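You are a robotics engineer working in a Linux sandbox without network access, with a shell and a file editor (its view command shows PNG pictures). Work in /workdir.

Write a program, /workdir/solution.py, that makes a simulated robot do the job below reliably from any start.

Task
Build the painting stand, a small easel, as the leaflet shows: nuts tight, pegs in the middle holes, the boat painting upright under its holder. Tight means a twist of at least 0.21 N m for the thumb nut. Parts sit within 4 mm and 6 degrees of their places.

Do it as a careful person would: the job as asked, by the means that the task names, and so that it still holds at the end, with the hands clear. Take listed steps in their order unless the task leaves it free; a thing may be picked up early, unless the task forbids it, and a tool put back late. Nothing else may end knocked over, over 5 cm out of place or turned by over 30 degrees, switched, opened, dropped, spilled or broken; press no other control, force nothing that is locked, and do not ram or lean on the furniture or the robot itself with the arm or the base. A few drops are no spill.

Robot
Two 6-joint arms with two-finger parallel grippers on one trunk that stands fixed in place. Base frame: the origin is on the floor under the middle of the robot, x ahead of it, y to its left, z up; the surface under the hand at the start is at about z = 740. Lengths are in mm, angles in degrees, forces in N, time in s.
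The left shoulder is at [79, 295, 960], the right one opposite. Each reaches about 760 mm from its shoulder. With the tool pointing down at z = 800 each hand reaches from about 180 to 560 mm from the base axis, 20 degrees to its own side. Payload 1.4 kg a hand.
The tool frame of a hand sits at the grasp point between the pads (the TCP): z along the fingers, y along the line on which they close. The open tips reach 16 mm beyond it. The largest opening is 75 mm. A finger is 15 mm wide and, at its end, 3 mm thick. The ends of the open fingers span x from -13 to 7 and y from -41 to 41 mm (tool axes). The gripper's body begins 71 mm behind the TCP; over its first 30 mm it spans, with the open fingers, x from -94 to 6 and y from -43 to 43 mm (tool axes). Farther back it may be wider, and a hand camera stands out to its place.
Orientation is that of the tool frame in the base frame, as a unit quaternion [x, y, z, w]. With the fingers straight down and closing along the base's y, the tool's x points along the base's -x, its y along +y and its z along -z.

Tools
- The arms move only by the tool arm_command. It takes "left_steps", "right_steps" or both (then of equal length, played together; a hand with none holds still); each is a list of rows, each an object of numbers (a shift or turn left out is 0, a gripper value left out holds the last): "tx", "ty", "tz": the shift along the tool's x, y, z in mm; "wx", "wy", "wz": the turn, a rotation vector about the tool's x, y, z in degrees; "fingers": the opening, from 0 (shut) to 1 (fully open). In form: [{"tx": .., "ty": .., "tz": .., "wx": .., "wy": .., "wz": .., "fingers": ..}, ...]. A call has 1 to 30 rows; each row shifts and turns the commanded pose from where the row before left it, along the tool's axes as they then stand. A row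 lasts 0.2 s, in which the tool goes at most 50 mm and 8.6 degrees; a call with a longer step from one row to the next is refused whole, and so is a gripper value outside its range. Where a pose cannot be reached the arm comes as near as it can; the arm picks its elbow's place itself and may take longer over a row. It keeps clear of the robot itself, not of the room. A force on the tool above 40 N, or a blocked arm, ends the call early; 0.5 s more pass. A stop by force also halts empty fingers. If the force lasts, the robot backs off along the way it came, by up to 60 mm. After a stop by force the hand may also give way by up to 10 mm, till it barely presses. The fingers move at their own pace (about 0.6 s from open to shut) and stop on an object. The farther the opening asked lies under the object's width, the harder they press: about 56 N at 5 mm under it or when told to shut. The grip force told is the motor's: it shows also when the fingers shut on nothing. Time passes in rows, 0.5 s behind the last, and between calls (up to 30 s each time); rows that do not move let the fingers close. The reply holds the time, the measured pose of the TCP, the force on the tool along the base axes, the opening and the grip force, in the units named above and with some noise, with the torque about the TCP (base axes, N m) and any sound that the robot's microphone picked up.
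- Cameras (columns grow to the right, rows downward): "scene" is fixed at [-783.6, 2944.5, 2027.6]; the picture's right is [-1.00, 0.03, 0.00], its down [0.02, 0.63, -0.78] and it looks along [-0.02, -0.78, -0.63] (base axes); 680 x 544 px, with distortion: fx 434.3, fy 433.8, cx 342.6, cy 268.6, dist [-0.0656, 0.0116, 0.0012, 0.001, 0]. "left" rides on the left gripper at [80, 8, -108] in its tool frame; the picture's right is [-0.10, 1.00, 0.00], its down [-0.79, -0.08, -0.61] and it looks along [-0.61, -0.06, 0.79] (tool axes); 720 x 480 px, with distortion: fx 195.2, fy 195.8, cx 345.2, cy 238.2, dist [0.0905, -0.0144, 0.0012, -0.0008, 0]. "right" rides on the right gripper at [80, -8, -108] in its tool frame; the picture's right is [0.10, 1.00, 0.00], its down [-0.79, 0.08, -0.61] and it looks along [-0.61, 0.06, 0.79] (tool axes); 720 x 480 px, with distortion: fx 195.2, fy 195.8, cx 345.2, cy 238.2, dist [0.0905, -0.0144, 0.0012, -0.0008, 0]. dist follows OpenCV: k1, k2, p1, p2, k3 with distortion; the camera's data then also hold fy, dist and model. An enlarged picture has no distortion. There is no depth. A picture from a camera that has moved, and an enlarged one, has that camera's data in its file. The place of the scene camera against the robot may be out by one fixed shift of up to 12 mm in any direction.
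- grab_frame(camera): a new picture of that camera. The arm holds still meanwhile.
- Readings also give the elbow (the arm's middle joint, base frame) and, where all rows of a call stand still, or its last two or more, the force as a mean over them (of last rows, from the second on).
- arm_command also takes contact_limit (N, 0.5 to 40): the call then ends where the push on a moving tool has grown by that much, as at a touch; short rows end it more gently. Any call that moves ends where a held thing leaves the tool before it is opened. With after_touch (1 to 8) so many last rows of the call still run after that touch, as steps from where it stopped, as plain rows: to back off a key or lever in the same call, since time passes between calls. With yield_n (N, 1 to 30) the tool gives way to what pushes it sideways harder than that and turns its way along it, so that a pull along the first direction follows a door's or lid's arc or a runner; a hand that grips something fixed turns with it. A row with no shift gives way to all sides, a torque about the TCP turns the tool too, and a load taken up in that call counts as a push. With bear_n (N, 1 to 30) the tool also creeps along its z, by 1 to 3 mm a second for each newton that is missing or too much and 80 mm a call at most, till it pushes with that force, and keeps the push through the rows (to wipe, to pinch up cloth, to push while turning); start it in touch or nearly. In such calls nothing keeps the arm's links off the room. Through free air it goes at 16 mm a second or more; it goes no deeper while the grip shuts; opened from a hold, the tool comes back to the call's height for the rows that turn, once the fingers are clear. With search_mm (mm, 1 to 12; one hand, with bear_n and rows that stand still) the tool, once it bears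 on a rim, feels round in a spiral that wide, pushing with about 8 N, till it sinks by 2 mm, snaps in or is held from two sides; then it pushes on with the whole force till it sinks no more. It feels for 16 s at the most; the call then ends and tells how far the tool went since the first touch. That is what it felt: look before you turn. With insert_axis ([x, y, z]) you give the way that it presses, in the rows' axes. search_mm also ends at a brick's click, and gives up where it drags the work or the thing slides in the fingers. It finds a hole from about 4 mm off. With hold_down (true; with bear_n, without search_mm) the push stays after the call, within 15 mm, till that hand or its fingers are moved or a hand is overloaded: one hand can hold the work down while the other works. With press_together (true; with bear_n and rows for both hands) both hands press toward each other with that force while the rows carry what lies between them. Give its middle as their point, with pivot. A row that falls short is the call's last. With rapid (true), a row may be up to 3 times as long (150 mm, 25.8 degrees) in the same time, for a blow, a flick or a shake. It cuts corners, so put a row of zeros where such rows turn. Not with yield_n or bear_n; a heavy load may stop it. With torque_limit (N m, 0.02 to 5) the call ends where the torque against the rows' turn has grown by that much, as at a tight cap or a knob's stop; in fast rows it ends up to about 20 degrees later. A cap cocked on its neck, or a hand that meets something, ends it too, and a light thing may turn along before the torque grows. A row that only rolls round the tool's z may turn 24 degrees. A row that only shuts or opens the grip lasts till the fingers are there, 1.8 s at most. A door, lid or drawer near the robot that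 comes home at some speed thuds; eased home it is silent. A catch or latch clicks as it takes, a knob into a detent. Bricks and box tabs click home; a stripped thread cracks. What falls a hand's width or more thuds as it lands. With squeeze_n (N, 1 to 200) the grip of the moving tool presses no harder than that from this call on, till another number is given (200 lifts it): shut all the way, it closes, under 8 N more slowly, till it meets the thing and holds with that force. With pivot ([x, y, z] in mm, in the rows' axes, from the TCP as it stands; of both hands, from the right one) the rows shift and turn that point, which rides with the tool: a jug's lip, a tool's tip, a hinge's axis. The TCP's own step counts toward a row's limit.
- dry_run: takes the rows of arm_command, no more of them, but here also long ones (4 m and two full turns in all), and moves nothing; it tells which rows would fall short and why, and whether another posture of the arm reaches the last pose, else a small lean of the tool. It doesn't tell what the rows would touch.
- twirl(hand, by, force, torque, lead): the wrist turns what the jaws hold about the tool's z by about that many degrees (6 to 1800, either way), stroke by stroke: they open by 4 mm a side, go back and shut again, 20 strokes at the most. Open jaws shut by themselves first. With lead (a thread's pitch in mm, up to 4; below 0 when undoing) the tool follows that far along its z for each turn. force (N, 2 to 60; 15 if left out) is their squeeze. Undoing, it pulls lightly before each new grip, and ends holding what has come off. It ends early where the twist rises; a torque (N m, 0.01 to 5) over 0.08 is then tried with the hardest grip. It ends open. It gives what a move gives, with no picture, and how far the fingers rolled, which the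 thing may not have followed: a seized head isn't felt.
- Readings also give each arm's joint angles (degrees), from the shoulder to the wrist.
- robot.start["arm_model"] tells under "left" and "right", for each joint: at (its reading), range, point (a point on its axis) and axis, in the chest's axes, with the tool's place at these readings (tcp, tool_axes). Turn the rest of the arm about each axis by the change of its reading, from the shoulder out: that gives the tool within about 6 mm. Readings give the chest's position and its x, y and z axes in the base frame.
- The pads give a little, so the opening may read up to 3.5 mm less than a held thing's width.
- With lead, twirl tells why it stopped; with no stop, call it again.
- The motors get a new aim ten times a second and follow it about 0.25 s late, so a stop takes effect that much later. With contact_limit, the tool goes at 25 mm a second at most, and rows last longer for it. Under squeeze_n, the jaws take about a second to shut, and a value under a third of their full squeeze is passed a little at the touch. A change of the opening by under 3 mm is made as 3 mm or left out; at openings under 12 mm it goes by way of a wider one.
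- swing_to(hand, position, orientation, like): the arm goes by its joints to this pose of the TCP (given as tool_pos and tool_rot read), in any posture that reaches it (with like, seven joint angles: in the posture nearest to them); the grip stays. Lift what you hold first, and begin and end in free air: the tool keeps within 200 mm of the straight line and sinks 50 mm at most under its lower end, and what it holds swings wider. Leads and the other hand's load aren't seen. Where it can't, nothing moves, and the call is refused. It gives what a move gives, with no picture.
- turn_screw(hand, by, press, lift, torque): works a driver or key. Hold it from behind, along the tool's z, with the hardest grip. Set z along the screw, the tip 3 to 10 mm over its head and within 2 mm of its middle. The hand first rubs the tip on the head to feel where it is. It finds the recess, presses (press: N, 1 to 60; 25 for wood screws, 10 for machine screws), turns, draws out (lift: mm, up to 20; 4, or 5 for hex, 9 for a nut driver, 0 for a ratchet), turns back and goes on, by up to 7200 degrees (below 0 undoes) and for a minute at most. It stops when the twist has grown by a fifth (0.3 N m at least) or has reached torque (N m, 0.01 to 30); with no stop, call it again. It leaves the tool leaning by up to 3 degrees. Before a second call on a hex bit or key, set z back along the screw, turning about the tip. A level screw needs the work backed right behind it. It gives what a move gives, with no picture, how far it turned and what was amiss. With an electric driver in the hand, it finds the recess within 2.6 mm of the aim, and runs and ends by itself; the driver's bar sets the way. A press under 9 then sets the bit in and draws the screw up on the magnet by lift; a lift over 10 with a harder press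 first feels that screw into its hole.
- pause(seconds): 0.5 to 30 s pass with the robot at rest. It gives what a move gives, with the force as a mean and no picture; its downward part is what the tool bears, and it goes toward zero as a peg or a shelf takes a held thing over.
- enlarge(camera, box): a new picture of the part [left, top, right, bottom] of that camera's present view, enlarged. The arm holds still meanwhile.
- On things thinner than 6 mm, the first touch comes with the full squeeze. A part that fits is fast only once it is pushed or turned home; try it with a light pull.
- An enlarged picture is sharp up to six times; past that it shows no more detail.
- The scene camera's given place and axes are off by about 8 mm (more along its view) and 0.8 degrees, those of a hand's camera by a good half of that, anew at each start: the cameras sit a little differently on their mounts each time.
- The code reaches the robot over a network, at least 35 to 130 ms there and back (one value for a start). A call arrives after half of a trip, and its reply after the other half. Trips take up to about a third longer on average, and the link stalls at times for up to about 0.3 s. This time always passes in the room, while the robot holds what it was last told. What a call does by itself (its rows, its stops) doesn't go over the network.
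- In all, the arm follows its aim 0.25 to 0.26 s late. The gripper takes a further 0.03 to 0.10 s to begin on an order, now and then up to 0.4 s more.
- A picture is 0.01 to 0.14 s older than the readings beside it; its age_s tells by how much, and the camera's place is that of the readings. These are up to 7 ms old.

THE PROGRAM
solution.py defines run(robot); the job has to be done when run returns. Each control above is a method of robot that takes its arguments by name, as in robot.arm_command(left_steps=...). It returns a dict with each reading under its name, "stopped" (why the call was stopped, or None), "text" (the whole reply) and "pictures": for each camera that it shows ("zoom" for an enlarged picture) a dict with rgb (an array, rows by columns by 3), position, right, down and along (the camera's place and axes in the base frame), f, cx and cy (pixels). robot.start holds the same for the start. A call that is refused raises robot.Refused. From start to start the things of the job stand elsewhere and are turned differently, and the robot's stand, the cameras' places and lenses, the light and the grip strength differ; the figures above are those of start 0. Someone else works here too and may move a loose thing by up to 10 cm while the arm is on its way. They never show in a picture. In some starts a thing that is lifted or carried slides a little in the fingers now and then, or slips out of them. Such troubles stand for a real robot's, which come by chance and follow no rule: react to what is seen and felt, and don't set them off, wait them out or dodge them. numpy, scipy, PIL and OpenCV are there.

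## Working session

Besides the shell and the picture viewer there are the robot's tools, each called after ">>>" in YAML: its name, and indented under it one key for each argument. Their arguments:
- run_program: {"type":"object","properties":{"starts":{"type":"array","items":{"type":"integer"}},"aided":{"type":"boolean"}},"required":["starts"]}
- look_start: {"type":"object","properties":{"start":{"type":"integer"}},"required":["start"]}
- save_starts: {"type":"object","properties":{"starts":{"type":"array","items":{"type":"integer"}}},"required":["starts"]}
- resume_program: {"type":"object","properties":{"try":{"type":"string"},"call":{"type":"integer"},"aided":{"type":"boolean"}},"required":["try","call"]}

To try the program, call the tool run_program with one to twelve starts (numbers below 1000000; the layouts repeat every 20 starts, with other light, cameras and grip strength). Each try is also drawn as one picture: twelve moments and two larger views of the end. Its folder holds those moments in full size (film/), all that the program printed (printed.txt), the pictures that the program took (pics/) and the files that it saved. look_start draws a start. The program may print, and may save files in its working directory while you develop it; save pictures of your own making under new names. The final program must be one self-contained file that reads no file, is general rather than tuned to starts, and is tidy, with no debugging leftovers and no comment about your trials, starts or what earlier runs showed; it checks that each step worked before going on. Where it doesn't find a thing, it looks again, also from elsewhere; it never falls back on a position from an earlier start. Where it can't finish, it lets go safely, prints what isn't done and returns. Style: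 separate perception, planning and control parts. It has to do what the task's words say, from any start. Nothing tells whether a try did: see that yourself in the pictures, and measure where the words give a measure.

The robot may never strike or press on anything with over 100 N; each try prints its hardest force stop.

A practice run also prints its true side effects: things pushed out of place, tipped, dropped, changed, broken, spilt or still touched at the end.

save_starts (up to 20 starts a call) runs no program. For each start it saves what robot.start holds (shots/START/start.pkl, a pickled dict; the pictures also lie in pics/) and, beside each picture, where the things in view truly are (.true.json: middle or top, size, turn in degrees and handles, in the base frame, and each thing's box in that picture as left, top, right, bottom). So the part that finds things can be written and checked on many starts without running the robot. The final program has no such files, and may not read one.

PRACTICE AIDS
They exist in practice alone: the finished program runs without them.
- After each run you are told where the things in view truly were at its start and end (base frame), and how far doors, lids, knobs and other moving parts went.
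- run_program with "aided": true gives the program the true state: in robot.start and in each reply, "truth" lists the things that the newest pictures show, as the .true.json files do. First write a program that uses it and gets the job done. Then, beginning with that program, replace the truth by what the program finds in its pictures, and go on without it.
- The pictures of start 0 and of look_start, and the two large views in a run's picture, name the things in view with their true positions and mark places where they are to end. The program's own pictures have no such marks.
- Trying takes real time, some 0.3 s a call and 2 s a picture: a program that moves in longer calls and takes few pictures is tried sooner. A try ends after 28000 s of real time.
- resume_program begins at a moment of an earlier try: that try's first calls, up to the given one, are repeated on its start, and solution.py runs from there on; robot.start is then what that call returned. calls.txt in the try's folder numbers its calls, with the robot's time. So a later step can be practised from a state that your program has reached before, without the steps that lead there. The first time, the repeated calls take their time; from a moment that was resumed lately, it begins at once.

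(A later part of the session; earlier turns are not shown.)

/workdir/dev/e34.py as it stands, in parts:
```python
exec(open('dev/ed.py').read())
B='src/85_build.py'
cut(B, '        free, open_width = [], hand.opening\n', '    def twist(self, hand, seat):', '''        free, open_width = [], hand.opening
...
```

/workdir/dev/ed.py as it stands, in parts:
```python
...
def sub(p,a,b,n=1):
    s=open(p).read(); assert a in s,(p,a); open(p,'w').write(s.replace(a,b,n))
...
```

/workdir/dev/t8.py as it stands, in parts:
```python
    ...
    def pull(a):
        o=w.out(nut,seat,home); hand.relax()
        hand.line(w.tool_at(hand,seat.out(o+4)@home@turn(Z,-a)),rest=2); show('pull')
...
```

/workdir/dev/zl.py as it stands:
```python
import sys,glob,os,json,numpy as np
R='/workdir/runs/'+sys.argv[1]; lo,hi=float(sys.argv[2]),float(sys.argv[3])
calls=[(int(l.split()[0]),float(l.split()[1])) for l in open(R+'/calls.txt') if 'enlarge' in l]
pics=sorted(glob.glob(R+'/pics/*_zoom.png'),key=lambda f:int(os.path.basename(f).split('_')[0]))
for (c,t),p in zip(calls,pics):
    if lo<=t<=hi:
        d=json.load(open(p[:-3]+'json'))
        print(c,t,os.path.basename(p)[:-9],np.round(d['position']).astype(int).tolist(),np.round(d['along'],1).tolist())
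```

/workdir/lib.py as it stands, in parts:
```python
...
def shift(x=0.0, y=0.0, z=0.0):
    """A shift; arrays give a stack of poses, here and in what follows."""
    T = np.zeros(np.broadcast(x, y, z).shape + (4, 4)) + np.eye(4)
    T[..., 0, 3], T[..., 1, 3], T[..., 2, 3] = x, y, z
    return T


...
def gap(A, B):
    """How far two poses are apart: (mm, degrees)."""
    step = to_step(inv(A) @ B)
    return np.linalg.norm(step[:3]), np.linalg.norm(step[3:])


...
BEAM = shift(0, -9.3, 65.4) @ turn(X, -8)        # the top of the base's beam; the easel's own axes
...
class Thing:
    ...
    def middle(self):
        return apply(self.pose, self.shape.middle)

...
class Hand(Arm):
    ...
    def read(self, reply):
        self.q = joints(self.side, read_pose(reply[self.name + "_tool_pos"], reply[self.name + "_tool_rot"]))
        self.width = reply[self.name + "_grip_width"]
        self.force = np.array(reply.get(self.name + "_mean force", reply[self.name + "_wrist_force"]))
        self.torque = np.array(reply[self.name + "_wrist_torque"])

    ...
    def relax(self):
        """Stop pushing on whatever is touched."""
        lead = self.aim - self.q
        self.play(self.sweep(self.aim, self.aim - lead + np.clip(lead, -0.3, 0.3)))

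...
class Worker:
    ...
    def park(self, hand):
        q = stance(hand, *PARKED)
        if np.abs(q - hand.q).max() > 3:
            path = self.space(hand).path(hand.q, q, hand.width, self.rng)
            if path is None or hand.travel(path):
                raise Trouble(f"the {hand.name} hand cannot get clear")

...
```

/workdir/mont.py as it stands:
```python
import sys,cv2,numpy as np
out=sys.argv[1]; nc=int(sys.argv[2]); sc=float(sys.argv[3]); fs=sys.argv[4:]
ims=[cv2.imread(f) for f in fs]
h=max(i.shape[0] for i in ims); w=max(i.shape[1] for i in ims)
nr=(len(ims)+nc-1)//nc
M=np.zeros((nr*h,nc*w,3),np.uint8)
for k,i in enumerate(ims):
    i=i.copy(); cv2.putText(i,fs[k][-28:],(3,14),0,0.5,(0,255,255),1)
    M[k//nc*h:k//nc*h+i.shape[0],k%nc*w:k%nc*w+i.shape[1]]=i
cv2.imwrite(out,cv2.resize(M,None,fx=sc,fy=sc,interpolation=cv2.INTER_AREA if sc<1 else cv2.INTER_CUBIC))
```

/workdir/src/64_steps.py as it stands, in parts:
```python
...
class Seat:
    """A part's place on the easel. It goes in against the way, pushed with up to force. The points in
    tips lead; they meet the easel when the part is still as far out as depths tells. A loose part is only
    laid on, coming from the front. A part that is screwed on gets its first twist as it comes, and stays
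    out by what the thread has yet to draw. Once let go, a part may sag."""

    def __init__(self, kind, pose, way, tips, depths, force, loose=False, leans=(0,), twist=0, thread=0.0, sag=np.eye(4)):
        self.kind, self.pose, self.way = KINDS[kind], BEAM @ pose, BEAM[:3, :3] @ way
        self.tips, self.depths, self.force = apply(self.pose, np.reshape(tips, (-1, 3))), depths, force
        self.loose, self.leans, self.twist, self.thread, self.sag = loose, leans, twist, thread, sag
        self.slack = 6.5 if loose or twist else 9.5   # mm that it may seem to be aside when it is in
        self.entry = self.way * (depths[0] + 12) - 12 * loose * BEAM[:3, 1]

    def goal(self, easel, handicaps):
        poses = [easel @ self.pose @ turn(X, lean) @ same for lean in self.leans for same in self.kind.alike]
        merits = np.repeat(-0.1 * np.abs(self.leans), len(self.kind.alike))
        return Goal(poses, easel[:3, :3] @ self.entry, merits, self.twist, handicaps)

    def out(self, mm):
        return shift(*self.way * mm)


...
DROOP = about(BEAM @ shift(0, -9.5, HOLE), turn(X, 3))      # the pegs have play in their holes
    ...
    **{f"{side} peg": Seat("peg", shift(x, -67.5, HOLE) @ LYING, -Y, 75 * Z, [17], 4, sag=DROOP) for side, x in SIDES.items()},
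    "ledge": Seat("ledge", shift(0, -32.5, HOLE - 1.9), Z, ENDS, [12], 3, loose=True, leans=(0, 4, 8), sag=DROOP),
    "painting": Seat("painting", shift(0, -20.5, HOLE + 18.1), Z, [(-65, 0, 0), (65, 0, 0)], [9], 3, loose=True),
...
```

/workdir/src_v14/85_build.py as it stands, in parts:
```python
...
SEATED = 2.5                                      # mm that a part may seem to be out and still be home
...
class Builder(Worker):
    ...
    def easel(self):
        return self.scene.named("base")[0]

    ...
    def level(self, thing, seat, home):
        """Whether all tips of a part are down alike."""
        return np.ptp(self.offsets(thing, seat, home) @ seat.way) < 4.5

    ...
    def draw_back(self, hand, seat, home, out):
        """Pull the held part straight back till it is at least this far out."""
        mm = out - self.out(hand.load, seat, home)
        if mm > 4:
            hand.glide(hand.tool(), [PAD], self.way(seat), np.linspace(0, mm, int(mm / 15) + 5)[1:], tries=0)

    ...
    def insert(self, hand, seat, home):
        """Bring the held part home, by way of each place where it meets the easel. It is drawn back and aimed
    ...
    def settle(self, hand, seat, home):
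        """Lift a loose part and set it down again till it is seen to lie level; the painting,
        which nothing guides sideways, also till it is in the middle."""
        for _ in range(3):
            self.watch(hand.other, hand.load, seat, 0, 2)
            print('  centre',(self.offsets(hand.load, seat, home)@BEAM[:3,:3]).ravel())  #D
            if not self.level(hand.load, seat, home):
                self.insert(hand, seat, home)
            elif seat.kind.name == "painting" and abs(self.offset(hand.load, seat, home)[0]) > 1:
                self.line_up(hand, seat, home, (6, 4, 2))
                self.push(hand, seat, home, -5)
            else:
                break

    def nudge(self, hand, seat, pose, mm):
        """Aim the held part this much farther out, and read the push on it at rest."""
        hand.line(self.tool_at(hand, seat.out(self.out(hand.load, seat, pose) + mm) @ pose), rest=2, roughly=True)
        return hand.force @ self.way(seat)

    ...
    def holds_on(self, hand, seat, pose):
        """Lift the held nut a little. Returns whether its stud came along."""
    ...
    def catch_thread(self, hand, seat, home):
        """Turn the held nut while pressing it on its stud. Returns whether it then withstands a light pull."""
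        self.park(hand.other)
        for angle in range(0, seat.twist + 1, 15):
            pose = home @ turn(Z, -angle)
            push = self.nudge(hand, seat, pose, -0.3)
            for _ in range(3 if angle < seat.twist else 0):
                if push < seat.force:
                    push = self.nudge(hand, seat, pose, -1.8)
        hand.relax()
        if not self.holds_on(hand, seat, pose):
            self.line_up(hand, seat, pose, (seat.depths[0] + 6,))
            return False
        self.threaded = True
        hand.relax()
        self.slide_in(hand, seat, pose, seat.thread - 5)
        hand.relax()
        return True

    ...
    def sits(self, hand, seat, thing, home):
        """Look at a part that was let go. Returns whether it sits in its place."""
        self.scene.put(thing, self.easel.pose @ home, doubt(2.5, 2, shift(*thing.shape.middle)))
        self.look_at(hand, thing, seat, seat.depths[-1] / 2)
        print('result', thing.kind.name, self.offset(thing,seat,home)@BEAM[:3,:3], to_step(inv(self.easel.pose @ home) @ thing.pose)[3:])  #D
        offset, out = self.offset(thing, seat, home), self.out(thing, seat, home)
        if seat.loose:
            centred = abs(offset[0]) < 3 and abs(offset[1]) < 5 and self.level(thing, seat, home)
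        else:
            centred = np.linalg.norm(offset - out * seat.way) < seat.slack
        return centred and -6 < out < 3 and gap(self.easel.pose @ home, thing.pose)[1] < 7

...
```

```bash
cd /workdir && cat dev/harness.py | head -150; cat dev/t12.py; cat dev/t16.py
```

```text
# ---------------------------------------------------------------- dev harness
import pickle, glob, time, os, io
np.set_printoptions(precision=1, suppress=True, linewidth=170)
_G = globals()
class Proxy:
    def __init__(s, robot):
        s._r, s.n, s.start, s.Refused, s.t, s.truth, s.last = robot, 0, robot.start, robot.Refused, robot.start.get('time_s'), None, None
    def __getattr__(s, name):
        def call(**k):
            s.n += 1
            r = getattr(s._r, name)(**k); s.last = r
            s.t = r.get('time_s', s.t)
            if r.get('truth'): s.truth = r['truth']
            if r.get('stopped'): print(f'  [{s.n}] stopped:', str(r['stopped'])[:160])
            return r
        return call
def _ids():
    d = {id(v): ('g', k) for k, v in _G.items() if (isinstance(v, type) and v.__module__ == Proxy.__module__) or isinstance(v, Shape)}
    d.update({id(v): ('k', k) for k, v in KINDS.items()}); d.update({id(v): ('s', k) for k, v in SEATS.items()})
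    return d
def dump(obj, f):
    ids = _ids()
    class P(pickle.Pickler):
        def persistent_id(s, o): return ('r', 0) if type(o) is Proxy else ids.get(id(o))
    with open(f, 'wb') as h: P(h).dump(obj)
def undump(f, robot=None):
    class U(pickle.Unpickler):
        def persistent_load(s, p): return robot if p[0] == 'r' else {'g': _G, 'k': KINDS, 's': SEATS}[p[0]][p[1]]
    with open(f, 'rb') as h: return U(h).load()
def cp(w, name):
    r = w.robot.pause(seconds=0.5)
    dump((w, w.robot.n, name), f"cp_{r['time_s']:.1f}_{r['left_tool_pos'][0]:.1f}.pkl"); print(f'CP {name} call={w.robot.n} t={r["time_s"]:.0f}')
def resume(robot):
    R = Proxy(robot)
    if not R.start.get('time_s'): return R, None, None
    def key(f):
        t, x = map(float, os.path.basename(f)[3:-4].split('_'))
        return (round(abs(t - R.start['time_s']) / 1.5) + round(abs(x - R.start['left_tool_pos'][0]) / 3), -os.path.getmtime(f))
    f = min(glob.glob("/workdir/runs/*/cp_*.pkl"), key=key); print('resume', f[14:], key(f)[0])
    w, R.n, name = undump(f, R)
    for h in w.hands: h.read(R.start); h.slipped = False; h.bound = ()
    for t in w.scene.things + w.scene.lost: t.__dict__.setdefault('sought', 0)
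    return R, w, name
def overlay(shot, items, f):
    im = np.ascontiguousarray(shot.rgb[..., ::-1]).copy()
    for (shape, pose, others), c in zip(items, ((0, 255, 0), (255, 0, 255), (255, 255, 0))):
        o = Outline(shot, shape, pose, others)
        for p, t in zip(o.pixels, o.along):
            cv2.line(im, tuple(((p - t * 1.2) * 16).astype(int)), tuple(((p + t * 1.2) * 16).astype(int)), c, 1, cv2.LINE_AA, 4)
    cv2.imwrite(f, im)
VERB = [1]; _k = [0]
_fit = Scene.fit; _sight = Scene.sight; _upd = Estimator.update; LOG = []
def _f(s, shot, thing, *a):
    f = _fit(s, shot, thing, *a); _fs.append((thing, thing.place.pose_in(shot), f)); return f
_fs = []; _sur = [0]
def _u(e, shot, fits):
    _sur[0] = _upd(e, shot, fits); return _sur[0]
def _s(s, shot, *things, **k):
    _fs.clear(); _sur[0] = -1; shot.refresh(); cam = shot.pose; ok = _sight(s, shot, *things, **k)
    if VERB[0]:
        _k[0] += 1; o = f"  s{_k[0]} {shot.arm.name[0]}"; items = []
        for thing, before, f in _fs:
            d = to_step(inv(before @ shift(*thing.shape.middle)) @ f.pose @ shift(*thing.shape.middle))
            o += f" {thing.kind.name}{'*' if thing.place.carrier else ''} {f.found:.2f}/{f.count} {d}"
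            items.append((thing.shape, shot.pose @ inv(cam) @ f.pose, shot.robot + [(o.shape, o.place.pose_in(shot)) for o in s.things if o is not thing]))
        print(o, f'x{_sur[0]:.0f}', '' if ok else 'NO'); overlay(shot, items, f's{_k[0]}.jpg')
    return ok
Scene.fit, Scene.sight, Estimator.update = _f, _s, _u
_agree = Chart.score
def _sc(s, *a):
    v = _agree(s, *a)
    if VERB[0] and v < 0.75: print(f'  colours {v:.2f}')
    return v
Chart.score = _sc
def quiet(fn):
    def f(*a, **k):
        v = VERB[0]; VERB[0] = 0
        try: return fn(*a, **k)
        finally: VERB[0] = v
    return f
Worker.survey = quiet(Worker.survey)
_take = Worker.take
def _t(w, move):
    thing = move.thing; T = thing.pose @ move.pick
    print(f'[{w.robot.n}] take {thing.kind.name} {move.hand.name} m={move.merit:.1f} last={move.last} at {T[:3,3].round()} z={(T[:3,2]*10).round()} w={move.width} skew={gap(move.pick,move.tool)[1]:.0f}')
    _take(w, move)
    if VERB[0]: print('  width', move.hand.width)
Worker.take = _t
def _tell(cls, name):
    fn = getattr(cls, name)
    def f(w, *a, **k):
        print(f'[{w.robot.n}] {name}', *[x.kind.name + str(x.middle.round()) for x in a if isinstance(x, Thing)]); return fn(w, *a, **k)
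    setattr(cls, name, f)
for _n in ('search', 'drag', 'put_away', 'pass_on'): _tell(Worker, _n)
_tell(Scene, "hunt") if 0 else 0
_hunt = Scene.hunt
def _h(s, t, *a):
    r = _hunt(s, t, *a); print("hunt", t.kind.name, r); return r
Scene.hunt = _h
_play = Hand.play
def _p(h, *a, **k):
    r = _play(h, *a, **k)
    with open('lead.txt', 'a') as f: print(h.side, *h.q.round(2), *(h.aim - h.q).round(2), *h.force, *h.torque, int('left_mean force' in h.robot.last), file=f)
    return r
Hand.play = _p
import traceback
def tell(R, w, n):
    T = R.grab_frame(camera='scene').get('truth') or []
    ups = sorted([np.array(t['centre'], float) for t in T if t['name'].endswith('upright')], key=lambda c: -c[1])
    if len(ups) < 2: return print('TRUE', n, '?')
    x = unit((ups[1] - ups[0]) * (1, 1, 0)); F = frame(x, Z, (ups[0] + ups[1]) / 2) @ turn(X, -8) @ shift(0, 0.5, -(105.5 - 40))
    print('TRUE', n, *[f"{t['name'].split()[-1][:3]} {apply(inv(F), np.array(t['centre'], float)).round().astype(int)} {t['tilt']}" for t in sorted(T, key=lambda t: t['name'])
                       if t['centre'][2] > 800 and t['name'].split()[-1] in ('peg', 'ledge', 'painting', 'holder') and (n == 'holder' or t['centre'][2] < 900)])
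def job(robot, skip=(), loud=(), until=None, verb=1):
    R, w, name = resume(robot)
    w = w or Builder(R)
    steps = [("survey", w.survey), ("base", w.set_up), ("gather", w.gather), *((n, functools.partial(w.fit, s)) for n, s in SEATS.items())]
    steps[-2:-2] = [(f"{side} press", functools.partial(w.press_home, SEATS[f"{side} peg"])) for side in SIDES]
    if name: steps = steps[[n for n, _ in steps].index(name) + 1:]
    for n, step in steps:
        if n in skip: continue
        VERB[0] = 2 if n in loud else verb
        if not persist(w, step, w.recover, 10): print('NOT DONE', n); break
        if n == 'survey': print([(t.kind.name, *t.middle[:2].round().astype(int).tolist()) for t in w.scene.things], 'lost', [t.kind.name for t in w.scene.lost]) if verb else 0
        cp(w, n)
        if R.start.get('truth') and n.split()[-1] in ('peg', 'ledge', 'press', 'painting', 'holder'): tell(R, w, n)
        if n == until: return
    else: print('BUILT')
    persist(w, w.stand_back, lambda: None, 3)
def run(robot):
    import sys, contextlib
    buf = open('log.txt', 'w')
    try:
        with contextlib.redirect_stdout(buf): job(robot, loud=list(SEATS))
    finally:
        buf.close()
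        print(''.join(l[:150].rstrip()+'\n' for l in open('log.txt') if l.startswith(('Trouble', 'NOT', 'BUILT', 'TRUE ledge', 'TRUE right press', 'TRUE holder', 'A peg', '  REFUSED', '  BARRED'))))
def run(robot):
    import contextlib
    with open('log.txt', 'w') as buf, contextlib.redirect_stdout(buf): job(robot, until='right nut')
    print(''.join(l[:150].rstrip()+'\n' for l in open('log.txt') if l.startswith(('Trouble', 'NOT', '  REFUSED', '  BARRED', '  boss', '   twists', '   strokes', 'result nut', '[')) ))
```

```bash
cd /workdir && for f in runs/0[67]*/log.txt; do grep -H "result ledge" $f; done | sed 's/runs.//; s/.log.txt:result ledge//' | paste - - ; awk '/CP right peg/{f=1} /CP ledge/{f=0} f' runs/075_start152/log.txt | grep -v "^  s[0-9]" | cut -c1-170 | head -50
```

```text
063_start122 [-1.8 -0.9 -0.6] [0.4 0.1 0. ]	063_start124 [-1.8  2.3 -3. ] [0.6 0.8 0.2]
063_start135 [-0.5  1.1 -2.2] [ 0.2 -0.   0.1]	063_start140 [-0.7 -0.2 -0.7] [ 0.4 -0.2 -0.2]
063_start142 [-1.7  0.1 -1. ] [ 0.7  0.  -0.1]	063_start143 [-1.9  0.1 -0.6] [ 0.1 -0.1 -0. ]
066_start145 [-0.8  1.  -0.8] [ 0.3  0.2 -0.1]	066_start146 [-5.4 -1.   3.2] [-5.3 -1.2 -1.1]
066_start146 [ 6.1 -8.8  7.3] [-10.6  -0.3   0.5]	066_start146 [-0.2 -3.2  3.5] [-3.9 -1.7 -0.4]
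066_start146 [-0.3 -3.5  2.7] [-8.9 -1.7 -0.2]	066_start146 [ 6.  -2.7  2.7] [ 0.9 -1.5  0.7]
066_start146 [-1.3 -2.5  1.3] [-4.5 -2.3 -0.3]	066_start146 [ 0.2  0.3 -1.8] [ 1.2 -0.   0.8]
066_start147 [-2.7  1.8 -2.2] [0.6 0.4 0.6]	066_start148 [-0.9  0.2 -1.4] [0.3 0.2 0.2]
066_start149 [-0.4 -0.6 -1.1] [ 0.4  0.  -0.3]	066_start150 [-0.6 -0.2 -1.7] [0.6 0.3 0.2]
066_start151 [-1.7  1.9 -2. ] [0.6 0.5 0.4]	075_start152 [-1.5 -0.9 -1. ] [ 0.5  0.1 -0.1]
075_start153 [-0.7  0.2 -1.7] [0.3 0.3 0.2]	075_start154 [-0.9  0.9 -1.5] [0.4 0.3 0.2]
075_start155 [-1.  -0.2 -0.7] [ 0.2 -0.1  0. ]	075_start156 [-2.3  1.1 -2.5] [0.5 0.5 0.4]
075_start158 [-1.1 -0.1 -1.1] [ 0.1  0.  -0. ]	075_start159 [-2.2 -1.4 -1.4] [0.3 0.2 0.3]
CP right peg call=961 t=1506
[961] take ledge left m=4.2 last=True at [527. 257. 778.] z=[  0.  -2. -10.] w=5.0 skew=0
  width 4.3
    [ 0.2  0.2 11.2] 0 [ 0.   1.2 -0.9]
    [-1.1 -0.9  5.5] 0 [ 1.6  1.4 -1.2]
    [0.5 0.2 4.3] 0 [-0.1  0.3 -0. ]
    [-1.2 -1.7  0.5] 2 [ 0.1  0.4 -0.2]
    [-0.5 -1.7 -1.6] 1 [2.8 1.5 1.4]
    [-0.5 -1.5 -1.5] 0 [-0.5 -1.  -0.4]
    [-0.6 -1.8 -1.9] 2 [-0.1 -0.3  1.6]
    [-0.7 -2.  -2.1] 3 [ 1.7 -0.5  2.5]
  pushed -1.9 
  centre [-1.7 -0.3 -1.6 -1.7 -1.4 -0.9]
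result ledge [-1.5 -0.9 -1. ] [ 0.5  0.1 -0.1]
```

```bash
cd /workdir && awk '/CP right peg/{f=1} /CP ledge/{f=0} f' runs/066_start146/log.txt | grep -v "^  s[0-9]" | cut -c1-130 | sed 's/  */ /g' | awk '/^ \[/{last=$0; next} {if(last!=""){print "   last" last; last=""}; print}' | head -70; echo; for f in runs/0[67]*/log.txt; do awk '/CP right peg/{f=1} /CP ledge/{f=0} f' $f | grep "take ledge\|centre\|pushed" | tail -4 | sed 's/  */ /g; s/\[[0-9]*\] take ledge//; s/m=.*z=/z=/; s/skew=0//' | tr '\n' '|'; echo; done | grep centre | cut -c1-170; for f in runs/0[67]*/log.txt; do grep -h "result painting" $f; done | sed 's/result painting//' | paste - - -
```

```text
CP right peg call=843 t=1365
[843] take ledge left m=4.2 last=True at [525. 351. 778.] z=[ -0. -0. -10.] w=5.0 skew=0
 width 4.4
 along ledge 12 0.27 [22 22 24 26 26 26 26 26 26 26 20 19 22 17 16 14 15]
   last [-2.2 -1.1 -2. ] 3 [2.2 1.2 2.8]
 pushed -5.7 
 centre [-6.9 -0.8 2.6 -7. 3.1 -3.8]
   last [ 0.8 -4.7 4.1] 3 [-3.5 -2.5 2.2]
 pushed -0.6 
 centre [ 4.6 -6.2 6.7 4.6 -3.8 7.8]
result ledge [-5.4 -1. 3.2] [-5.3 -1.2 -1.1]
Trouble: the ledge does not sit in its place
result ledge [ 6.1 -8.8 7.3] [-10.6 -0.3 0.5]
   last [ 0.2 -2.3 4.9] 3 [-1.1 -1.8 2.6]
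 pushed -2.4 
 centre [-0.2 -2.4 5.3 -0.2 -1. 5.5]
result ledge [-0.2 -3.2 3.5] [-3.9 -1.7 -0.4]
Trouble: the ledge does not sit in its place
result ledge [-0.3 -3.5 2.7] [-8.9 -1.7 -0.2]
   last [1060] stopped: stopped in row 2 (left hand): the held thing left the tool; the commanded pose is now the measured one
Trouble: the ledge has slipped out of the fingers
result ledge [ 6. -2.7 2.7] [ 0.9 -1.5 0.7]
Trouble: the ledge does not sit in its place
result ledge [-1.3 -2.5 1.3] [-4.5 -2.3 -0.3]
   last [ 1. -0.9 -2.7] 3 [0.3 1.3 2.1]
 pushed -11.2 astray
 watched -2.4 
 centre [ 0.8 -1.2 -3.3 0.8 -0.2 -2. ]
result ledge [ 0.2 0.3 -1.8] [ 1.2 -0. 0.8]

 left z=[ -0. -0. -10.] w=5.0 | pushed -1.9 | centre [-0.7 -0.9 -0.5 -0.7 -1.5 -0.3]|
 left z=[ 0. -0. -10.] w=5.0 | pushed 1.7 | centre [-0.8 -0.3 1.9 -0.8 0.9 0.5]|
 left z=[ 0. 0. -10.] w=5.0 | pushed 1.0 | centre [-1.3 -0.6 1.6 -1.3 1.3 -0.1]|
 left z=[ -0. -0. -10.] w=5.0 | pushed -2.5 | centre [-0.6 0.9 -0.6 -0.6 0.3 -0.2]|
 left z=[ -0. -0. -10.] w=5.0 | pushed -2.5 | centre [-1.5 1.4 -1.6 -1.5 2. -2.4]|
 left z=[ -0. -0. -10.] w=5.0 | pushed -2.5 | centre [-2. 0.2 -1. -2. 1. 0.1]|
 left z=[ -0. -0. -10.] w=5.0 | pushed -2.2 | centre [ 0.2 -0.3 -0.5 0.2 -0.6 0.2]|
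 pushed -2.4 | centre [-0.2 -2.4 5.3 -0.2 -1. 5.5]| pushed -11.2 astray| centre [ 0.8 -1.2 -3.3 0.8 -0.2 -2. ]|
 left z=[ 0. -0. -10.] w=5.0 | pushed -1.2 | centre [-2. 0.2 -1.5 -2. 0.7 -1.2]|
 left z=[ 0. -0. -10.] w=5.0 | pushed -1.4 | centre [-1.4 0.5 -0.9 -1.4 0.4 -1.1]|
 left z=[ -1. -1. -10.] w=5.0 | pushed 1.3 | centre [ 0.8 -0.3 -1. 0.8 -2.3 1.7]|
 left z=[ 0. -0. -10.] w=44.0 | left z=[ 1. -1. -10.] w=5.0 | pushed -1.2 | centre [-0.1 -0.1 -1.2 -0.1 -0.3 -0.9]|
 left z=[ 2. -0. -10.] w=5.0 | pushed 4.9 | pushed -1.4 | centre [-0.6 0.6 -1.2 -0.6 0.5 -1.7]|
 left z=[ 0. -2. -10.] w=5.0 | pushed -1.9 | centre [-1.7 -0.3 -1.6 -1.7 -1.4 -0.9]|
 left z=[ 1. -3. -9.] w=44.0 | left z=[ -0. -2. -10.] w=5.0 | pushed -0.5 | centre [ 0.4 0.9 -0.3 0.3 -0.4 0.2]|
 left z=[ 0. -0. -10.] w=44.0 | left z=[ 2. -1. -10.] w=5.0 | pushed -2.3 | centre [-0.3 0.5 -0.9 -0.3 0.5 -0.5]|
 left z=[ 0. -0. -10.] w=5.0 | pushed -2.7 | centre [-1.1 1. -1.6 -1.1 2.6 -1.7]|
 left z=[ 0. -0. -10.] w=5.0 | pushed -2.0 | centre [-0.8 0.8 -1. -0.8 0. -0.5]|
 left z=[ 0. -2. -10.] w=5.0 | pushed -1.6 | centre [-0.7 0.4 -1.1 -0.7 0.7 -0.9]|
 left z=[ -0. 0. -10.] w=5.0 | left z=[ 0. -0. -10.] w=5.0 | pushed -2.6 | centre [-1.7 -0.7 -1. -1.7 -0.1 -1. ]|
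 [ 2.8  0.8 -1.2] [ 0.2 -0.2  2.3]	 [-0.6 -0.8  0.3] [0.4 0.  0. ]	 [ 0.3 -0.1 -0.6] [ 0.5  0.1 -0.3]
 [ 3.9 -5.1  1.4] [-4.3  0.   0.2]	 [ 3.6 -6.5  0.7] [-4.2 -0.3  1.8]	 [0.3 2.6 0.5] [-0.8  0.4  1. ]
 [-1.4 -0.  -0.2] [ 0.9  0.2 -0.3]	 [-0.2  0.4 -0.4] [ 1.9  0.2 -0.9]	 [-1.7  1.7 -0.3] [1.1 0.2 0.4]
 [ 1.4 -0.2 -0.1] [-1.  -0.  -2.2]	 [ 0.7 -0.8 -0.1] [0.2 0.2 0.4]	 [ 0.3  0.  -0.5] [0.4 0.6 0.1]
 [0.9 1.  0. ] [ 0.2 -0.1 -0.1]	 [ 0.8  0.8 -0.5] [ 0.6 -0.1 -0.2]	 [ 0.3 -0.  -0.3] [ 1.   0.1 -0. ]
 [ 0.8  1.7 -0.6] [ 0.5 -0.3 -0.3]	 [-0.8  3.  -1.2] [ 0.7 -0.   0.7]	 [-0.7  0.5 -0.4] [ 0.3 -0.1 -0.2]
 [0.8 2.4 0. ] [ 0.6  0.2 -0.3]	 [ 0.5  0.9 -0.1] [1.  0.  0.5]	 [0.6 0.7 0.4] [ 1.3 -0.1  0.1]
 [-0.3  0.3 -0.2] [ 0.1 -0.1 -0.1]		
```

```bash
cd /workdir && python3 dev/zl.py 077_start167 760 1100 | cut -c1-60 | awk '{print $1,$2,$3,$4 $5 $6}' | paste - - - ; awk '$2>760' runs/077_start167/calls.txt | grep -v "arm_command$\|enlarge\|dry_run" | head
```

```text
462 763.1 510 [278,-250,1076]	468 770.5 516 [226,-138,1089]	471 775.8 519 [276,-248,1081]
480 784.7 528 [274,-247,1068]	481 785.0 529 [274,-247,1068]	493 801.1 541 [225,-139,1081]
494 801.6 542 [225,-139,1081]	502 810.2 551 [224,-138,1086]	521 825.5 570 [225,-140,1094]
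529 835.6 578 [270,-253,1087]	542 848.3 592 [270,-259,1068]	543 848.6 593 [270,-259,1068]
553 862.4 603 [208,-147,1060]	554 862.8 604 [208,-147,1060]	562 872.2 612 [215,-154,1065]
569 879.2 619 [214,-155,1063]	572 886.7 622 [154,11,1002]	576 895.6 627 [306,67,991]
579 902.1 630 [118,-52,947]	590 924.5 641 [116,6,1104]	594 930.8 645 [279,-288,1086]
597 937.7 648 [128,-76,1071]	600 943.3 652 [261,31,1058]	603 947.3 655 [159,-20,923]
604 949.9 656 [279,-289,1086]	614 968.1 666 [118,8,1102]	617 973.1 669 [341,-175,1069]
620 979.8 672 [259,-405,946]	627 996.1 680 [116,8,1103]	634 1011.4 687 [114,8,1103]
641 1026.4 694 [115,9,1104]	648 1041.8 701 [115,8,1104]	655 1057.3 709 [115,6,1105]
662 1072.8 716 [114,7,1104]	669 1088.2 723 [114,6,1103]	
```

```bash
cd /workdir && P=runs/077_start167/pics; python3 mont.py v/a.png 3 0.6 $P/551_zoom.png $P/570_zoom.png $P/578_zoom.png $P/593_zoom.png $P/604_zoom.png $P/612_zoom.png $P/619_zoom.png $P/622_zoom.png $P/630_zoom.png $P/645_zoom.png $P/669_zoom.png $P/672_zoom.png; sed -n '/^541 /,/^571 /p' runs/077_start167/calls.txt | awk '{printf "%s:%s:%s ", $1,$2,substr($4,1,3)}'
```

```text
541:848.2:arm 542:848.3:enl 543:848.6:enl 544:850.4:arm 545:852.2:arm 546:853.4:arm 547:855.2:arm 548:856.4:arm 549:858.2:arm 550:859.5:arm 551:861.3:arm 552:862.3:arm 553:862.4:enl 554:862.8:enl 555:864.2:arm 556:865.6:arm 557:867.0:arm 558:868.5:arm 559:869.7:arm 560:870.9:arm 561:872.1:arm 562:872.2:enl 563:873.3:arm 564:874.5:arm 565:875.7:arm 566:876.9:arm 567:877.9:arm 568:879.1:arm 569:879.2:enl 570:880.8:dry 571:886.6:arm 
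```

View /workdir/v/a.png

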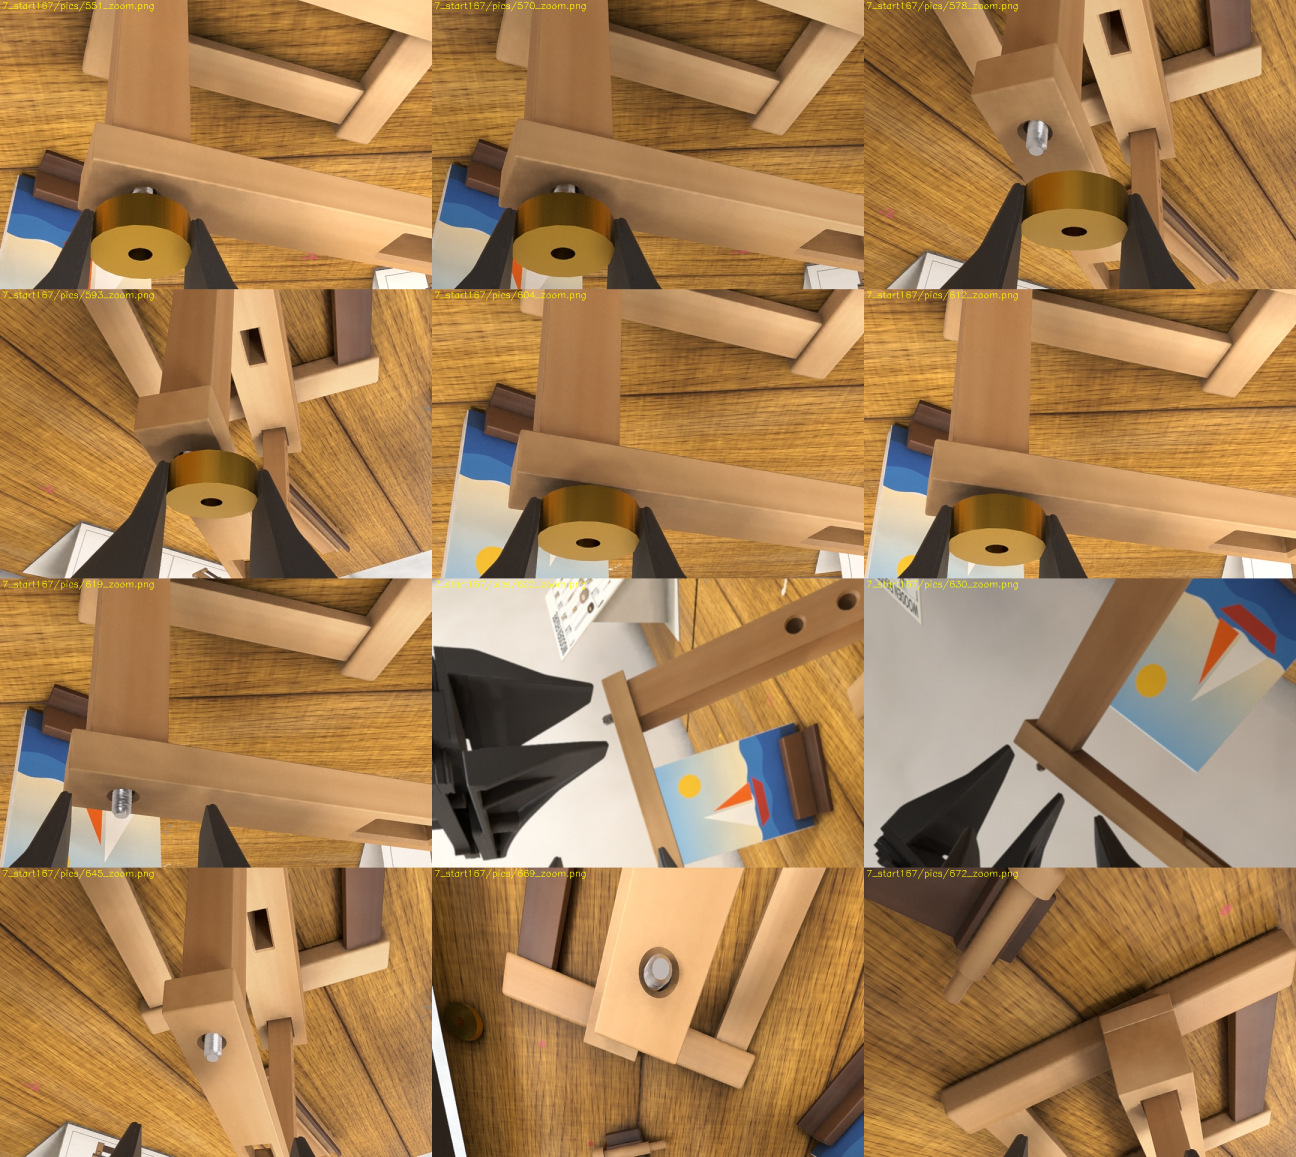

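```bash
cd /workdir && cat runs/0[67]*/log.txt | grep "^   gap" | sed 's/[][]/ /g' | awk 'NR%2==1{a=$0; g0=$5; o0=$6; x=$3; y=$4; next} {printf "%s%5.1f %5.1f (%.0f,%.0f)\n", ($5<g0+2.3?"Y":"n"), o0, g0, x, y}' | sort -k1.1,1.1 -k1.2n | paste - - - - - -; sed -n '/^def rake/,/^def poke/p' src/62_grasp.py; sed -n '/^TRUNK/,+6p' solution.py
```

```text
Y  2.0   2.7 (7,-3)	Y  3.1   3.4 (2,-0)	Y  3.7   5.9 (-1,-0)	Y  3.9   5.8 (-0,-0)	Y  4.1   1.4 (-3,0)	Y  4.4   6.8 (1,-1)
Y  4.4   7.0 (-1,-2)	Y  4.5   3.1 (2,0)	Y  4.5   6.6 (0,-1)	Y  4.5   6.7 (0,-1)	Y  4.5  -2.3 (1,0)	Y  4.6   8.0 (-1,-2)
Y  4.7   4.7 (0,-1)	Y  4.7   6.4 (0,-1)	Y  4.7   6.9 (0,-1)	Y  4.8   5.0 (-1,1)	Y  4.9   4.6 (-0,-0)	Y  4.9   7.0 (-1,-1)
Y  4.9   8.4 (-2,4)	Y  5.0   6.6 (0,-1)	Y  5.1   6.0 (1,-0)	Y  5.2   4.6 (0,-0)	Y  5.2   5.8 (1,0)	Y  5.2   6.3 (0,-1)
Y  5.3   6.8 (-0,-1)	Y  5.3   6.9 (-0,-0)	Y  5.4   4.2 (-3,3)	Y  5.5   5.1 (2,0)	Y  5.5   5.9 (-0,-0)	Y  5.5   6.5 (-0,0)
Y  5.5   6.6 (-0,-1)	Y  5.6   6.1 (1,2)	Y  5.7   6.8 (-1,-1)	Y  5.8   5.8 (-1,1)	Y  5.8   5.8 (0,-0)	Y  5.8  10.7 (-0,4)
Y  5.9   4.0 (0,2)	Y  5.9   6.0 (-0,1)	Y  6.0   5.8 (0,-1)	Y  6.0   6.5 (-1,0)	Y  6.0   6.7 (-0,0)	Y  6.0   6.9 (-1,-1)
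Y  6.0   6.9 (-1,-1)	Y  6.1   3.9 (-5,2)	Y  6.1   5.5 (-1,0)	Y  6.1   6.0 (-1,-0)	Y  6.2   4.0 (-0,0)	Y  6.2   6.1 (1,0)
Y  6.3   3.5 (2,-0)	Y  6.3   6.4 (0,-1)	Y  6.3   6.9 (1,-1)	Y  6.3   7.1 (-1,-2)	Y  6.4   6.6 (-1,-1)	Y  6.4   7.1 (-1,-1)
Y  6.4  -0.0 (-6,2)	Y  6.6   3.6 (1,0)	Y  6.6   4.6 (-1,1)	Y  6.7   7.2 (-1,-2)	Y  6.8   3.2 (-0,1)	Y  6.8   6.8 (-1,0)
Y  6.8   6.8 (1,-2)	Y  6.8   7.1 (-0,-2)	Y  6.8  10.0 (-0,3)	Y  6.9   7.5 (1,-3)	Y  6.9   8.0 (1,2)	Y  7.1   7.1 (-1,-1)
Y  7.5   5.9 (-1,0)	Y  7.9   6.6 (0,0)	n -5.3  -4.3 (-0,-1)	n -5.3  -4.3 (-0,0)	n -5.3  -5.7 (4,-0)	n -5.2  -4.2 (-0,1)
n -5.2  -4.3 (-0,-1)	n -5.2  -4.3 (-0,-1)	n -5.2  -4.4 (-0,0)	n -5.1  -4.2 (-0,-1)	n -5.1  -4.3 (-1,-0)	n -5.0  -3.7 (1,-1)
n -5.0  -4.1 (-0,-1)	n -5.0  -4.2 (-0,0)	n -5.0  -4.3 (-0,-0)	n -5.0  -5.3 (2,-1)	n -5.0  -5.4 (4,-0)	n -5.0  -5.5 (3,-0)
n -5.0  -5.5 (4,1)	n -4.9  -3.5 (-0,-0)	n -4.9  -3.7 (-0,-0)	n -4.9  -3.7 (0,-0)	n -4.9  -4.2 (-0,0)	n -4.9  -5.0 (2,0)
n -4.9  -5.2 (2,0)	n -4.9  -5.4 (4,-0)	n -4.9  -5.6 (4,1)	n -4.8  -4.3 (-0,1)	n -4.8  -4.3 (0,1)	n -4.8  -5.0 (4,1)
n -4.8  -5.7 (2,-0)	n -4.7  -3.0 (-1,-1)	n -4.7  -4.9 (1,1)	n -4.7  -4.9 (2,1)	n -4.7  -5.1 (0,0)	n -4.7  -5.3 (2,0)
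n -4.6  -2.9 (-0,-1)	n -4.6  -4.2 (-0,0)	n -4.6  -5.0 (0,-1)	n -4.6  -5.2 (2,-0)	n -4.6  -5.3 (2,-1)	n -4.5  -5.2 (4,-0)
n -4.5  -5.3 (2,1)	n -4.4  -2.9 (-0,-1)	n -4.4  -4.8 (2,1)	n -4.2  -4.5 (2,1)	n -4.2  -4.5 (2,1)	n -4.1  -4.0 (0,2)
n -3.9  -2.8 (-1,-2)	n -1.3  -0.2 (-1,-2)	n  0.9  -0.2 (2,0)	n  2.3   1.3 (3,-1)	n  4.4   5.1 (0,-1)	n  4.8   5.2 (-2,1)
n  5.0   4.6 (-2,4)	n  5.2   2.2 (0,0)	n  5.2   5.0 (2,-1)	n  5.3   3.3 (-0,0)	n  5.3   7.4 (-1,5)	n  5.3  -0.5 (-5,3)
n  5.4   6.0 (1,1)	n  5.4   6.2 (1,1)	n  5.6   6.0 (1,-2)	n  5.6   7.2 (1,-2)	n  5.8   7.2 (-1,5)	n  5.9   6.1 (0,0)
n  5.9   6.1 (1,-0)	n  5.9   6.5 (0,-1)	n  5.9  -2.8 (-6,1)	n  6.0   5.9 (1,-1)	n  6.1   3.5 (1,0)	n  6.2   0.1 (-6,2)
n  6.2   0.6 (-4,2)	n  6.2   4.1 (2,2)	n  6.2   6.4 (0,-3)	n  6.3   6.0 (1,-0)	n  6.3   6.2 (-1,0)	n  6.3   6.2 (2,-1)
n  6.3   6.5 (-2,0)	n  6.3   7.6 (-1,-0)	n  6.3  -0.0 (-2,1)	n  6.4   3.5 (0,1)	n  6.4  -0.6 (-4,3)	n  6.4  -4.3 (-4,2)
n  6.5   4.0 (-5,2)	n  6.5   4.7 (0,-0)	n  6.5   6.3 (1,-1)	n  6.5   6.3 (1,0)	n  6.6  -3.3 (-9,-2)	n  6.7   3.9 (-0,-0)
n  6.7   4.8 (1,2)	n  6.7   9.7 (-0,3)	n  6.8   2.7 (3,2)	n  6.8   5.6 (1,2)	n  6.8  -3.3 (-0,-0)	n  7.0   3.5 (0,0)
n  7.5   7.9 (0,2)	n  7.6   8.4 (2,3)	n  7.6  -3.1 (-1,-0)	n  7.8   7.3 (4,3)	n  7.9   6.2 (2,2)	
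def rake(router, hand, way):
    """The best move that sets the shut fingers down close behind a flat thing, to push it this way."""
    thing = router.thing
    pitch, roll, far = (a.ravel() for a in np.meshgrid(np.arange(0, 56, 5), (-90, 0, 90), np.arange(20, 38, 2)))
    tips = np.r_[thing.middle[:2], TABLE + 5.5] - np.outer(far, unit(way))
    tools = shift(*tips.T) @ tool_pose((0, 0, 0), heading(-way), pitch, roll) @ shift(z=-16)
    space = Space(hand, router.others + [(thing.shape, thing.pose)], later=True)
    room = space.allows(np.array([tools, backed(tools, 20), backed(tools, 45)]), 0)
    merit = np.where((room > 1) & (np.ptp(thing.corners[:, 2]) < 20), np.minimum(room, 5) - pitch / 10 - far / 10, -np.inf)
    tool = inv(thing.pose) @ tools[merit.argmax()]
    return Move(merit.max(), thing, hand, tool, tool)


def drags(scene, hands, thing):
    """The best way to move a thing along the table toward where it is easier to take: (move, shift), or None.
    It is pinched askew, which may turn it or not; where not even that can be done, it is raked."""
    router, best, most = Router(scene, hands, thing, skew_cost=1 / 150), None, -np.inf
    for hand, way in itertools.product(hands, 60 * turn(Z, np.arange(0, 360, 15))[:, :3, 0]):
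        move = router.move(hand, np.zeros(len(router.tools)), thing.pose, False) if np.isfinite(router.ease()) else rake(router, hand, way)
        tools = shift(*np.outer(way, (0.5, 1))) @ thing.pose @ move.pick
        clear = np.minimum(*(elbow_room(scene, thing, tools @ inv(grasp)) for grasp in (move.pick, move.tool)))
        merit = 3 * move.merit + min(clear[-1], 60) / 2 - np.linalg.norm(np.abs((thing.middle + way)[:2]) - (390, 270))
        if merit > most and clear.min() > 3:
            if router.spaces[hand].allows(np.array([*tools, backed(tools[-1], 45)])[:, None], move.opening)[0] > 1:
                best, most = (move, way), merit
    return best


def poke(scene, hands, face):
TRUNK = Shape([box((-300, 162), (-440, 440), (790, 859), "robot"), box((-80, 60), (-60, 60), (859, 1800), "robot"),
               *(box((15, 108), (y - 45, y + 45), (859, 1000), "robot") for y in (-300, 300))])

# Balls (x, y, z, radius) that cover the upper arm, forearm, wrist, palm, gripper and one finger.
LINK_BALLS = [np.array(balls, float) for balls in (
    [(0, 0, 150, 48), (0, 0, 210, 48), (0, 0, 264, 54)],
    [(x, 0, 60, 44) for x in (35, 90, 140, 190)] + [(245, 0, 60, 50)],
```

```bash
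cd /workdir && rm -rf src_v15 && cp -r src src_v15 && for f in runs/0[67]*/log.txt; do awk '/CP right press/{f=1} /CP painting/{f=0} f' $f | grep "centre" | sed 's/[][]/ /g' | awk '{printf "%.1f ", ($4+$7)/2}'; done; echo; python3 - <<'E'
exec(open('dev/ed.py').read())
p='src/85_build.py'
sub(p,'''        """Lift a loose part and set it down again till it is seen to lie level; the painting,
        which nothing guides sideways, also till it is in the middle."""''','''        """Lift a loose part and set it down again, close against the easel, till it is seen to lie low
        and level; the painting, which nothing guides sideways, also till it is in the middle."""''')
sub(p,'''            if not self.level(hand.load, seat, home):
                self.insert(hand, seat, home)
''','''            if self.out(hand.load, seat, home) > SEATED or not self.level(hand.load, seat, home):
                self.insert(hand, seat, shift(*1.5 * BEAM[:3, 1]) @ home)
''')
sub(p,'''        """Turn the held nut while pressing it on its stud. Returns whether it then withstands a light pull."""
        self.park(hand.other)
''','''        """Turn the held nut while pressing it on its stud. Returns whether it then withstands a light pull.
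        One that sinks lower than the thread could let it has gone beside the stud."""
        self.park(hand.other)
''')
sub(p,'''                if push < seat.force:
                    push = self.nudge(hand, seat, pose, -1.8)
        hand.relax()
        if not self.holds_on(hand, seat, pose):
''','''                if push < seat.force and self.out(hand.load, seat, pose) > 0:
                    push = self.nudge(hand, seat, pose, -1.8)
        hand.relax()
        if self.out(hand.load, seat, pose) < 0.5 or not self.holds_on(hand, seat, pose):
            self.draw_back(hand, seat, pose, seat.depths[0] + 6)
''')
sub(p,'''        return centred and -6 < out < 3 and gap(self.easel.pose @ home, thing.pose)[1] < 7''','''        return centred and -6 < out < seat.limits[0] and gap(self.easel.pose @ home, thing.pose)[1] < seat.limits[1]''')
p='src/64_steps.py'
sub(p,'''Once let go, a part may sag."""''','''Once let go, a part may sag; it counts as seated
    while it is out and askew by less than limits (mm, degrees)."""''')
sub(p,'''loose=False, leans=(0,), twist=0, thread=0.0, sag=np.eye(4)):''','''loose=False, leans=(0,), twist=0, thread=0.0,
                 sag=np.eye(4), limits=(3, 7)):''')
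sub(p,'''self.sag = loose, leans, twist, thread, sag''','''self.sag, self.limits = loose, leans, twist, thread, sag, limits''')
sub(p,'''leans=(0, 4, 8), sag=DROOP),''','''leans=(0, 4, 8), sag=DROOP, limits=(0.8, 3)),''')
E
diff -r src_v15 src; ./build.sh dev/t12.py
```

```text
1.0 -0.6 -0.7 -0.3 -0.9 0.8 -0.0 0.0 0.1 0.0 -0.2 -0.1 -0.2 -0.2 2.2 -0.5 0.0 0.2 0.4 1.4 0.8 0.8 1.1 -0.6 -0.8 -0.1 0.6 -0.1 -0.4 0.8 0.2 0.2 -0.1 0.8 0.5 
diff -r src_v15/64_steps.py src/64_steps.py
11c11,12
<     out by what the thread has yet to draw. Once let go, a part may sag."""
---
>     out by what the thread has yet to draw. Once let go, a part may sag; it counts as seated
>     while it is out and askew by less than limits (mm, degrees)."""
13c14,15
<     def __init__(self, kind, pose, way, tips, depths, force, loose=False, leans=(0,), twist=0, thread=0.0, sag=np.eye(4)):
---
>     def __init__(self, kind, pose, way, tips, depths, force, loose=False, leans=(0,), twist=0, thread=0.0,
>                  sag=np.eye(4), limits=(3, 7)):
16c18
<         self.loose, self.leans, self.twist, self.thread, self.sag = loose, leans, twist, thread, sag
---
>         self.loose, self.leans, self.twist, self.thread, self.sag, self.limits = loose, leans, twist, thread, sag, limits
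41c43
<     "ledge": Seat("ledge", shift(0, -32.5, HOLE - 1.9), Z, ENDS, [12], 3, loose=True, leans=(0, 4, 8), sag=DROOP),
---
>     "ledge": Seat("ledge", shift(0, -32.5, HOLE - 1.9), Z, ENDS, [12], 3, loose=True, leans=(0, 4, 8), sag=DROOP, limits=(0.8, 3)),
diff -r src_v15/85_build.py src/85_build.py
216,217c216,217
<         """Lift a loose part and set it down again till it is seen to lie level; the painting,
<         which nothing guides sideways, also till it is in the middle."""
---
>         """Lift a loose part and set it down again, close against the easel, till it is seen to lie low
>         and level; the painting, which nothing guides sideways, also till it is in the middle."""
221,222c221,222
<             if not self.level(hand.load, seat, home):
<                 self.insert(hand, seat, home)
---
>             if self.out(hand.load, seat, home) > SEATED or not self.level(hand.load, seat, home):
>                 self.insert(hand, seat, shift(*1.5 * BEAM[:3, 1]) @ home)
252c252,253
<         """Turn the held nut while pressing it on its stud. Returns whether it then withstands a light pull."""
---
>         """Turn the held nut while pressing it on its stud. Returns whether it then withstands a light pull.
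>         One that sinks lower than the thread could let it has gone beside the stud."""
258c259
<                 if push < seat.force:
---
>                 if push < seat.force and self.out(hand.load, seat, pose) > 0:
261c262,263
<         if not self.holds_on(hand, seat, pose):
---
>         if self.out(hand.load, seat, pose) < 0.5 or not self.holds_on(hand, seat, pose):
>             self.draw_back(hand, seat, pose, seat.depths[0] + 6)
367c369
<         return centred and -6 < out < 3 and gap(self.easel.pose @ home, thing.pose)[1] < 7
---
>         return centred and -6 < out < seat.limits[0] and gap(self.easel.pose @ home, thing.pose)[1] < seat.limits[1]
```

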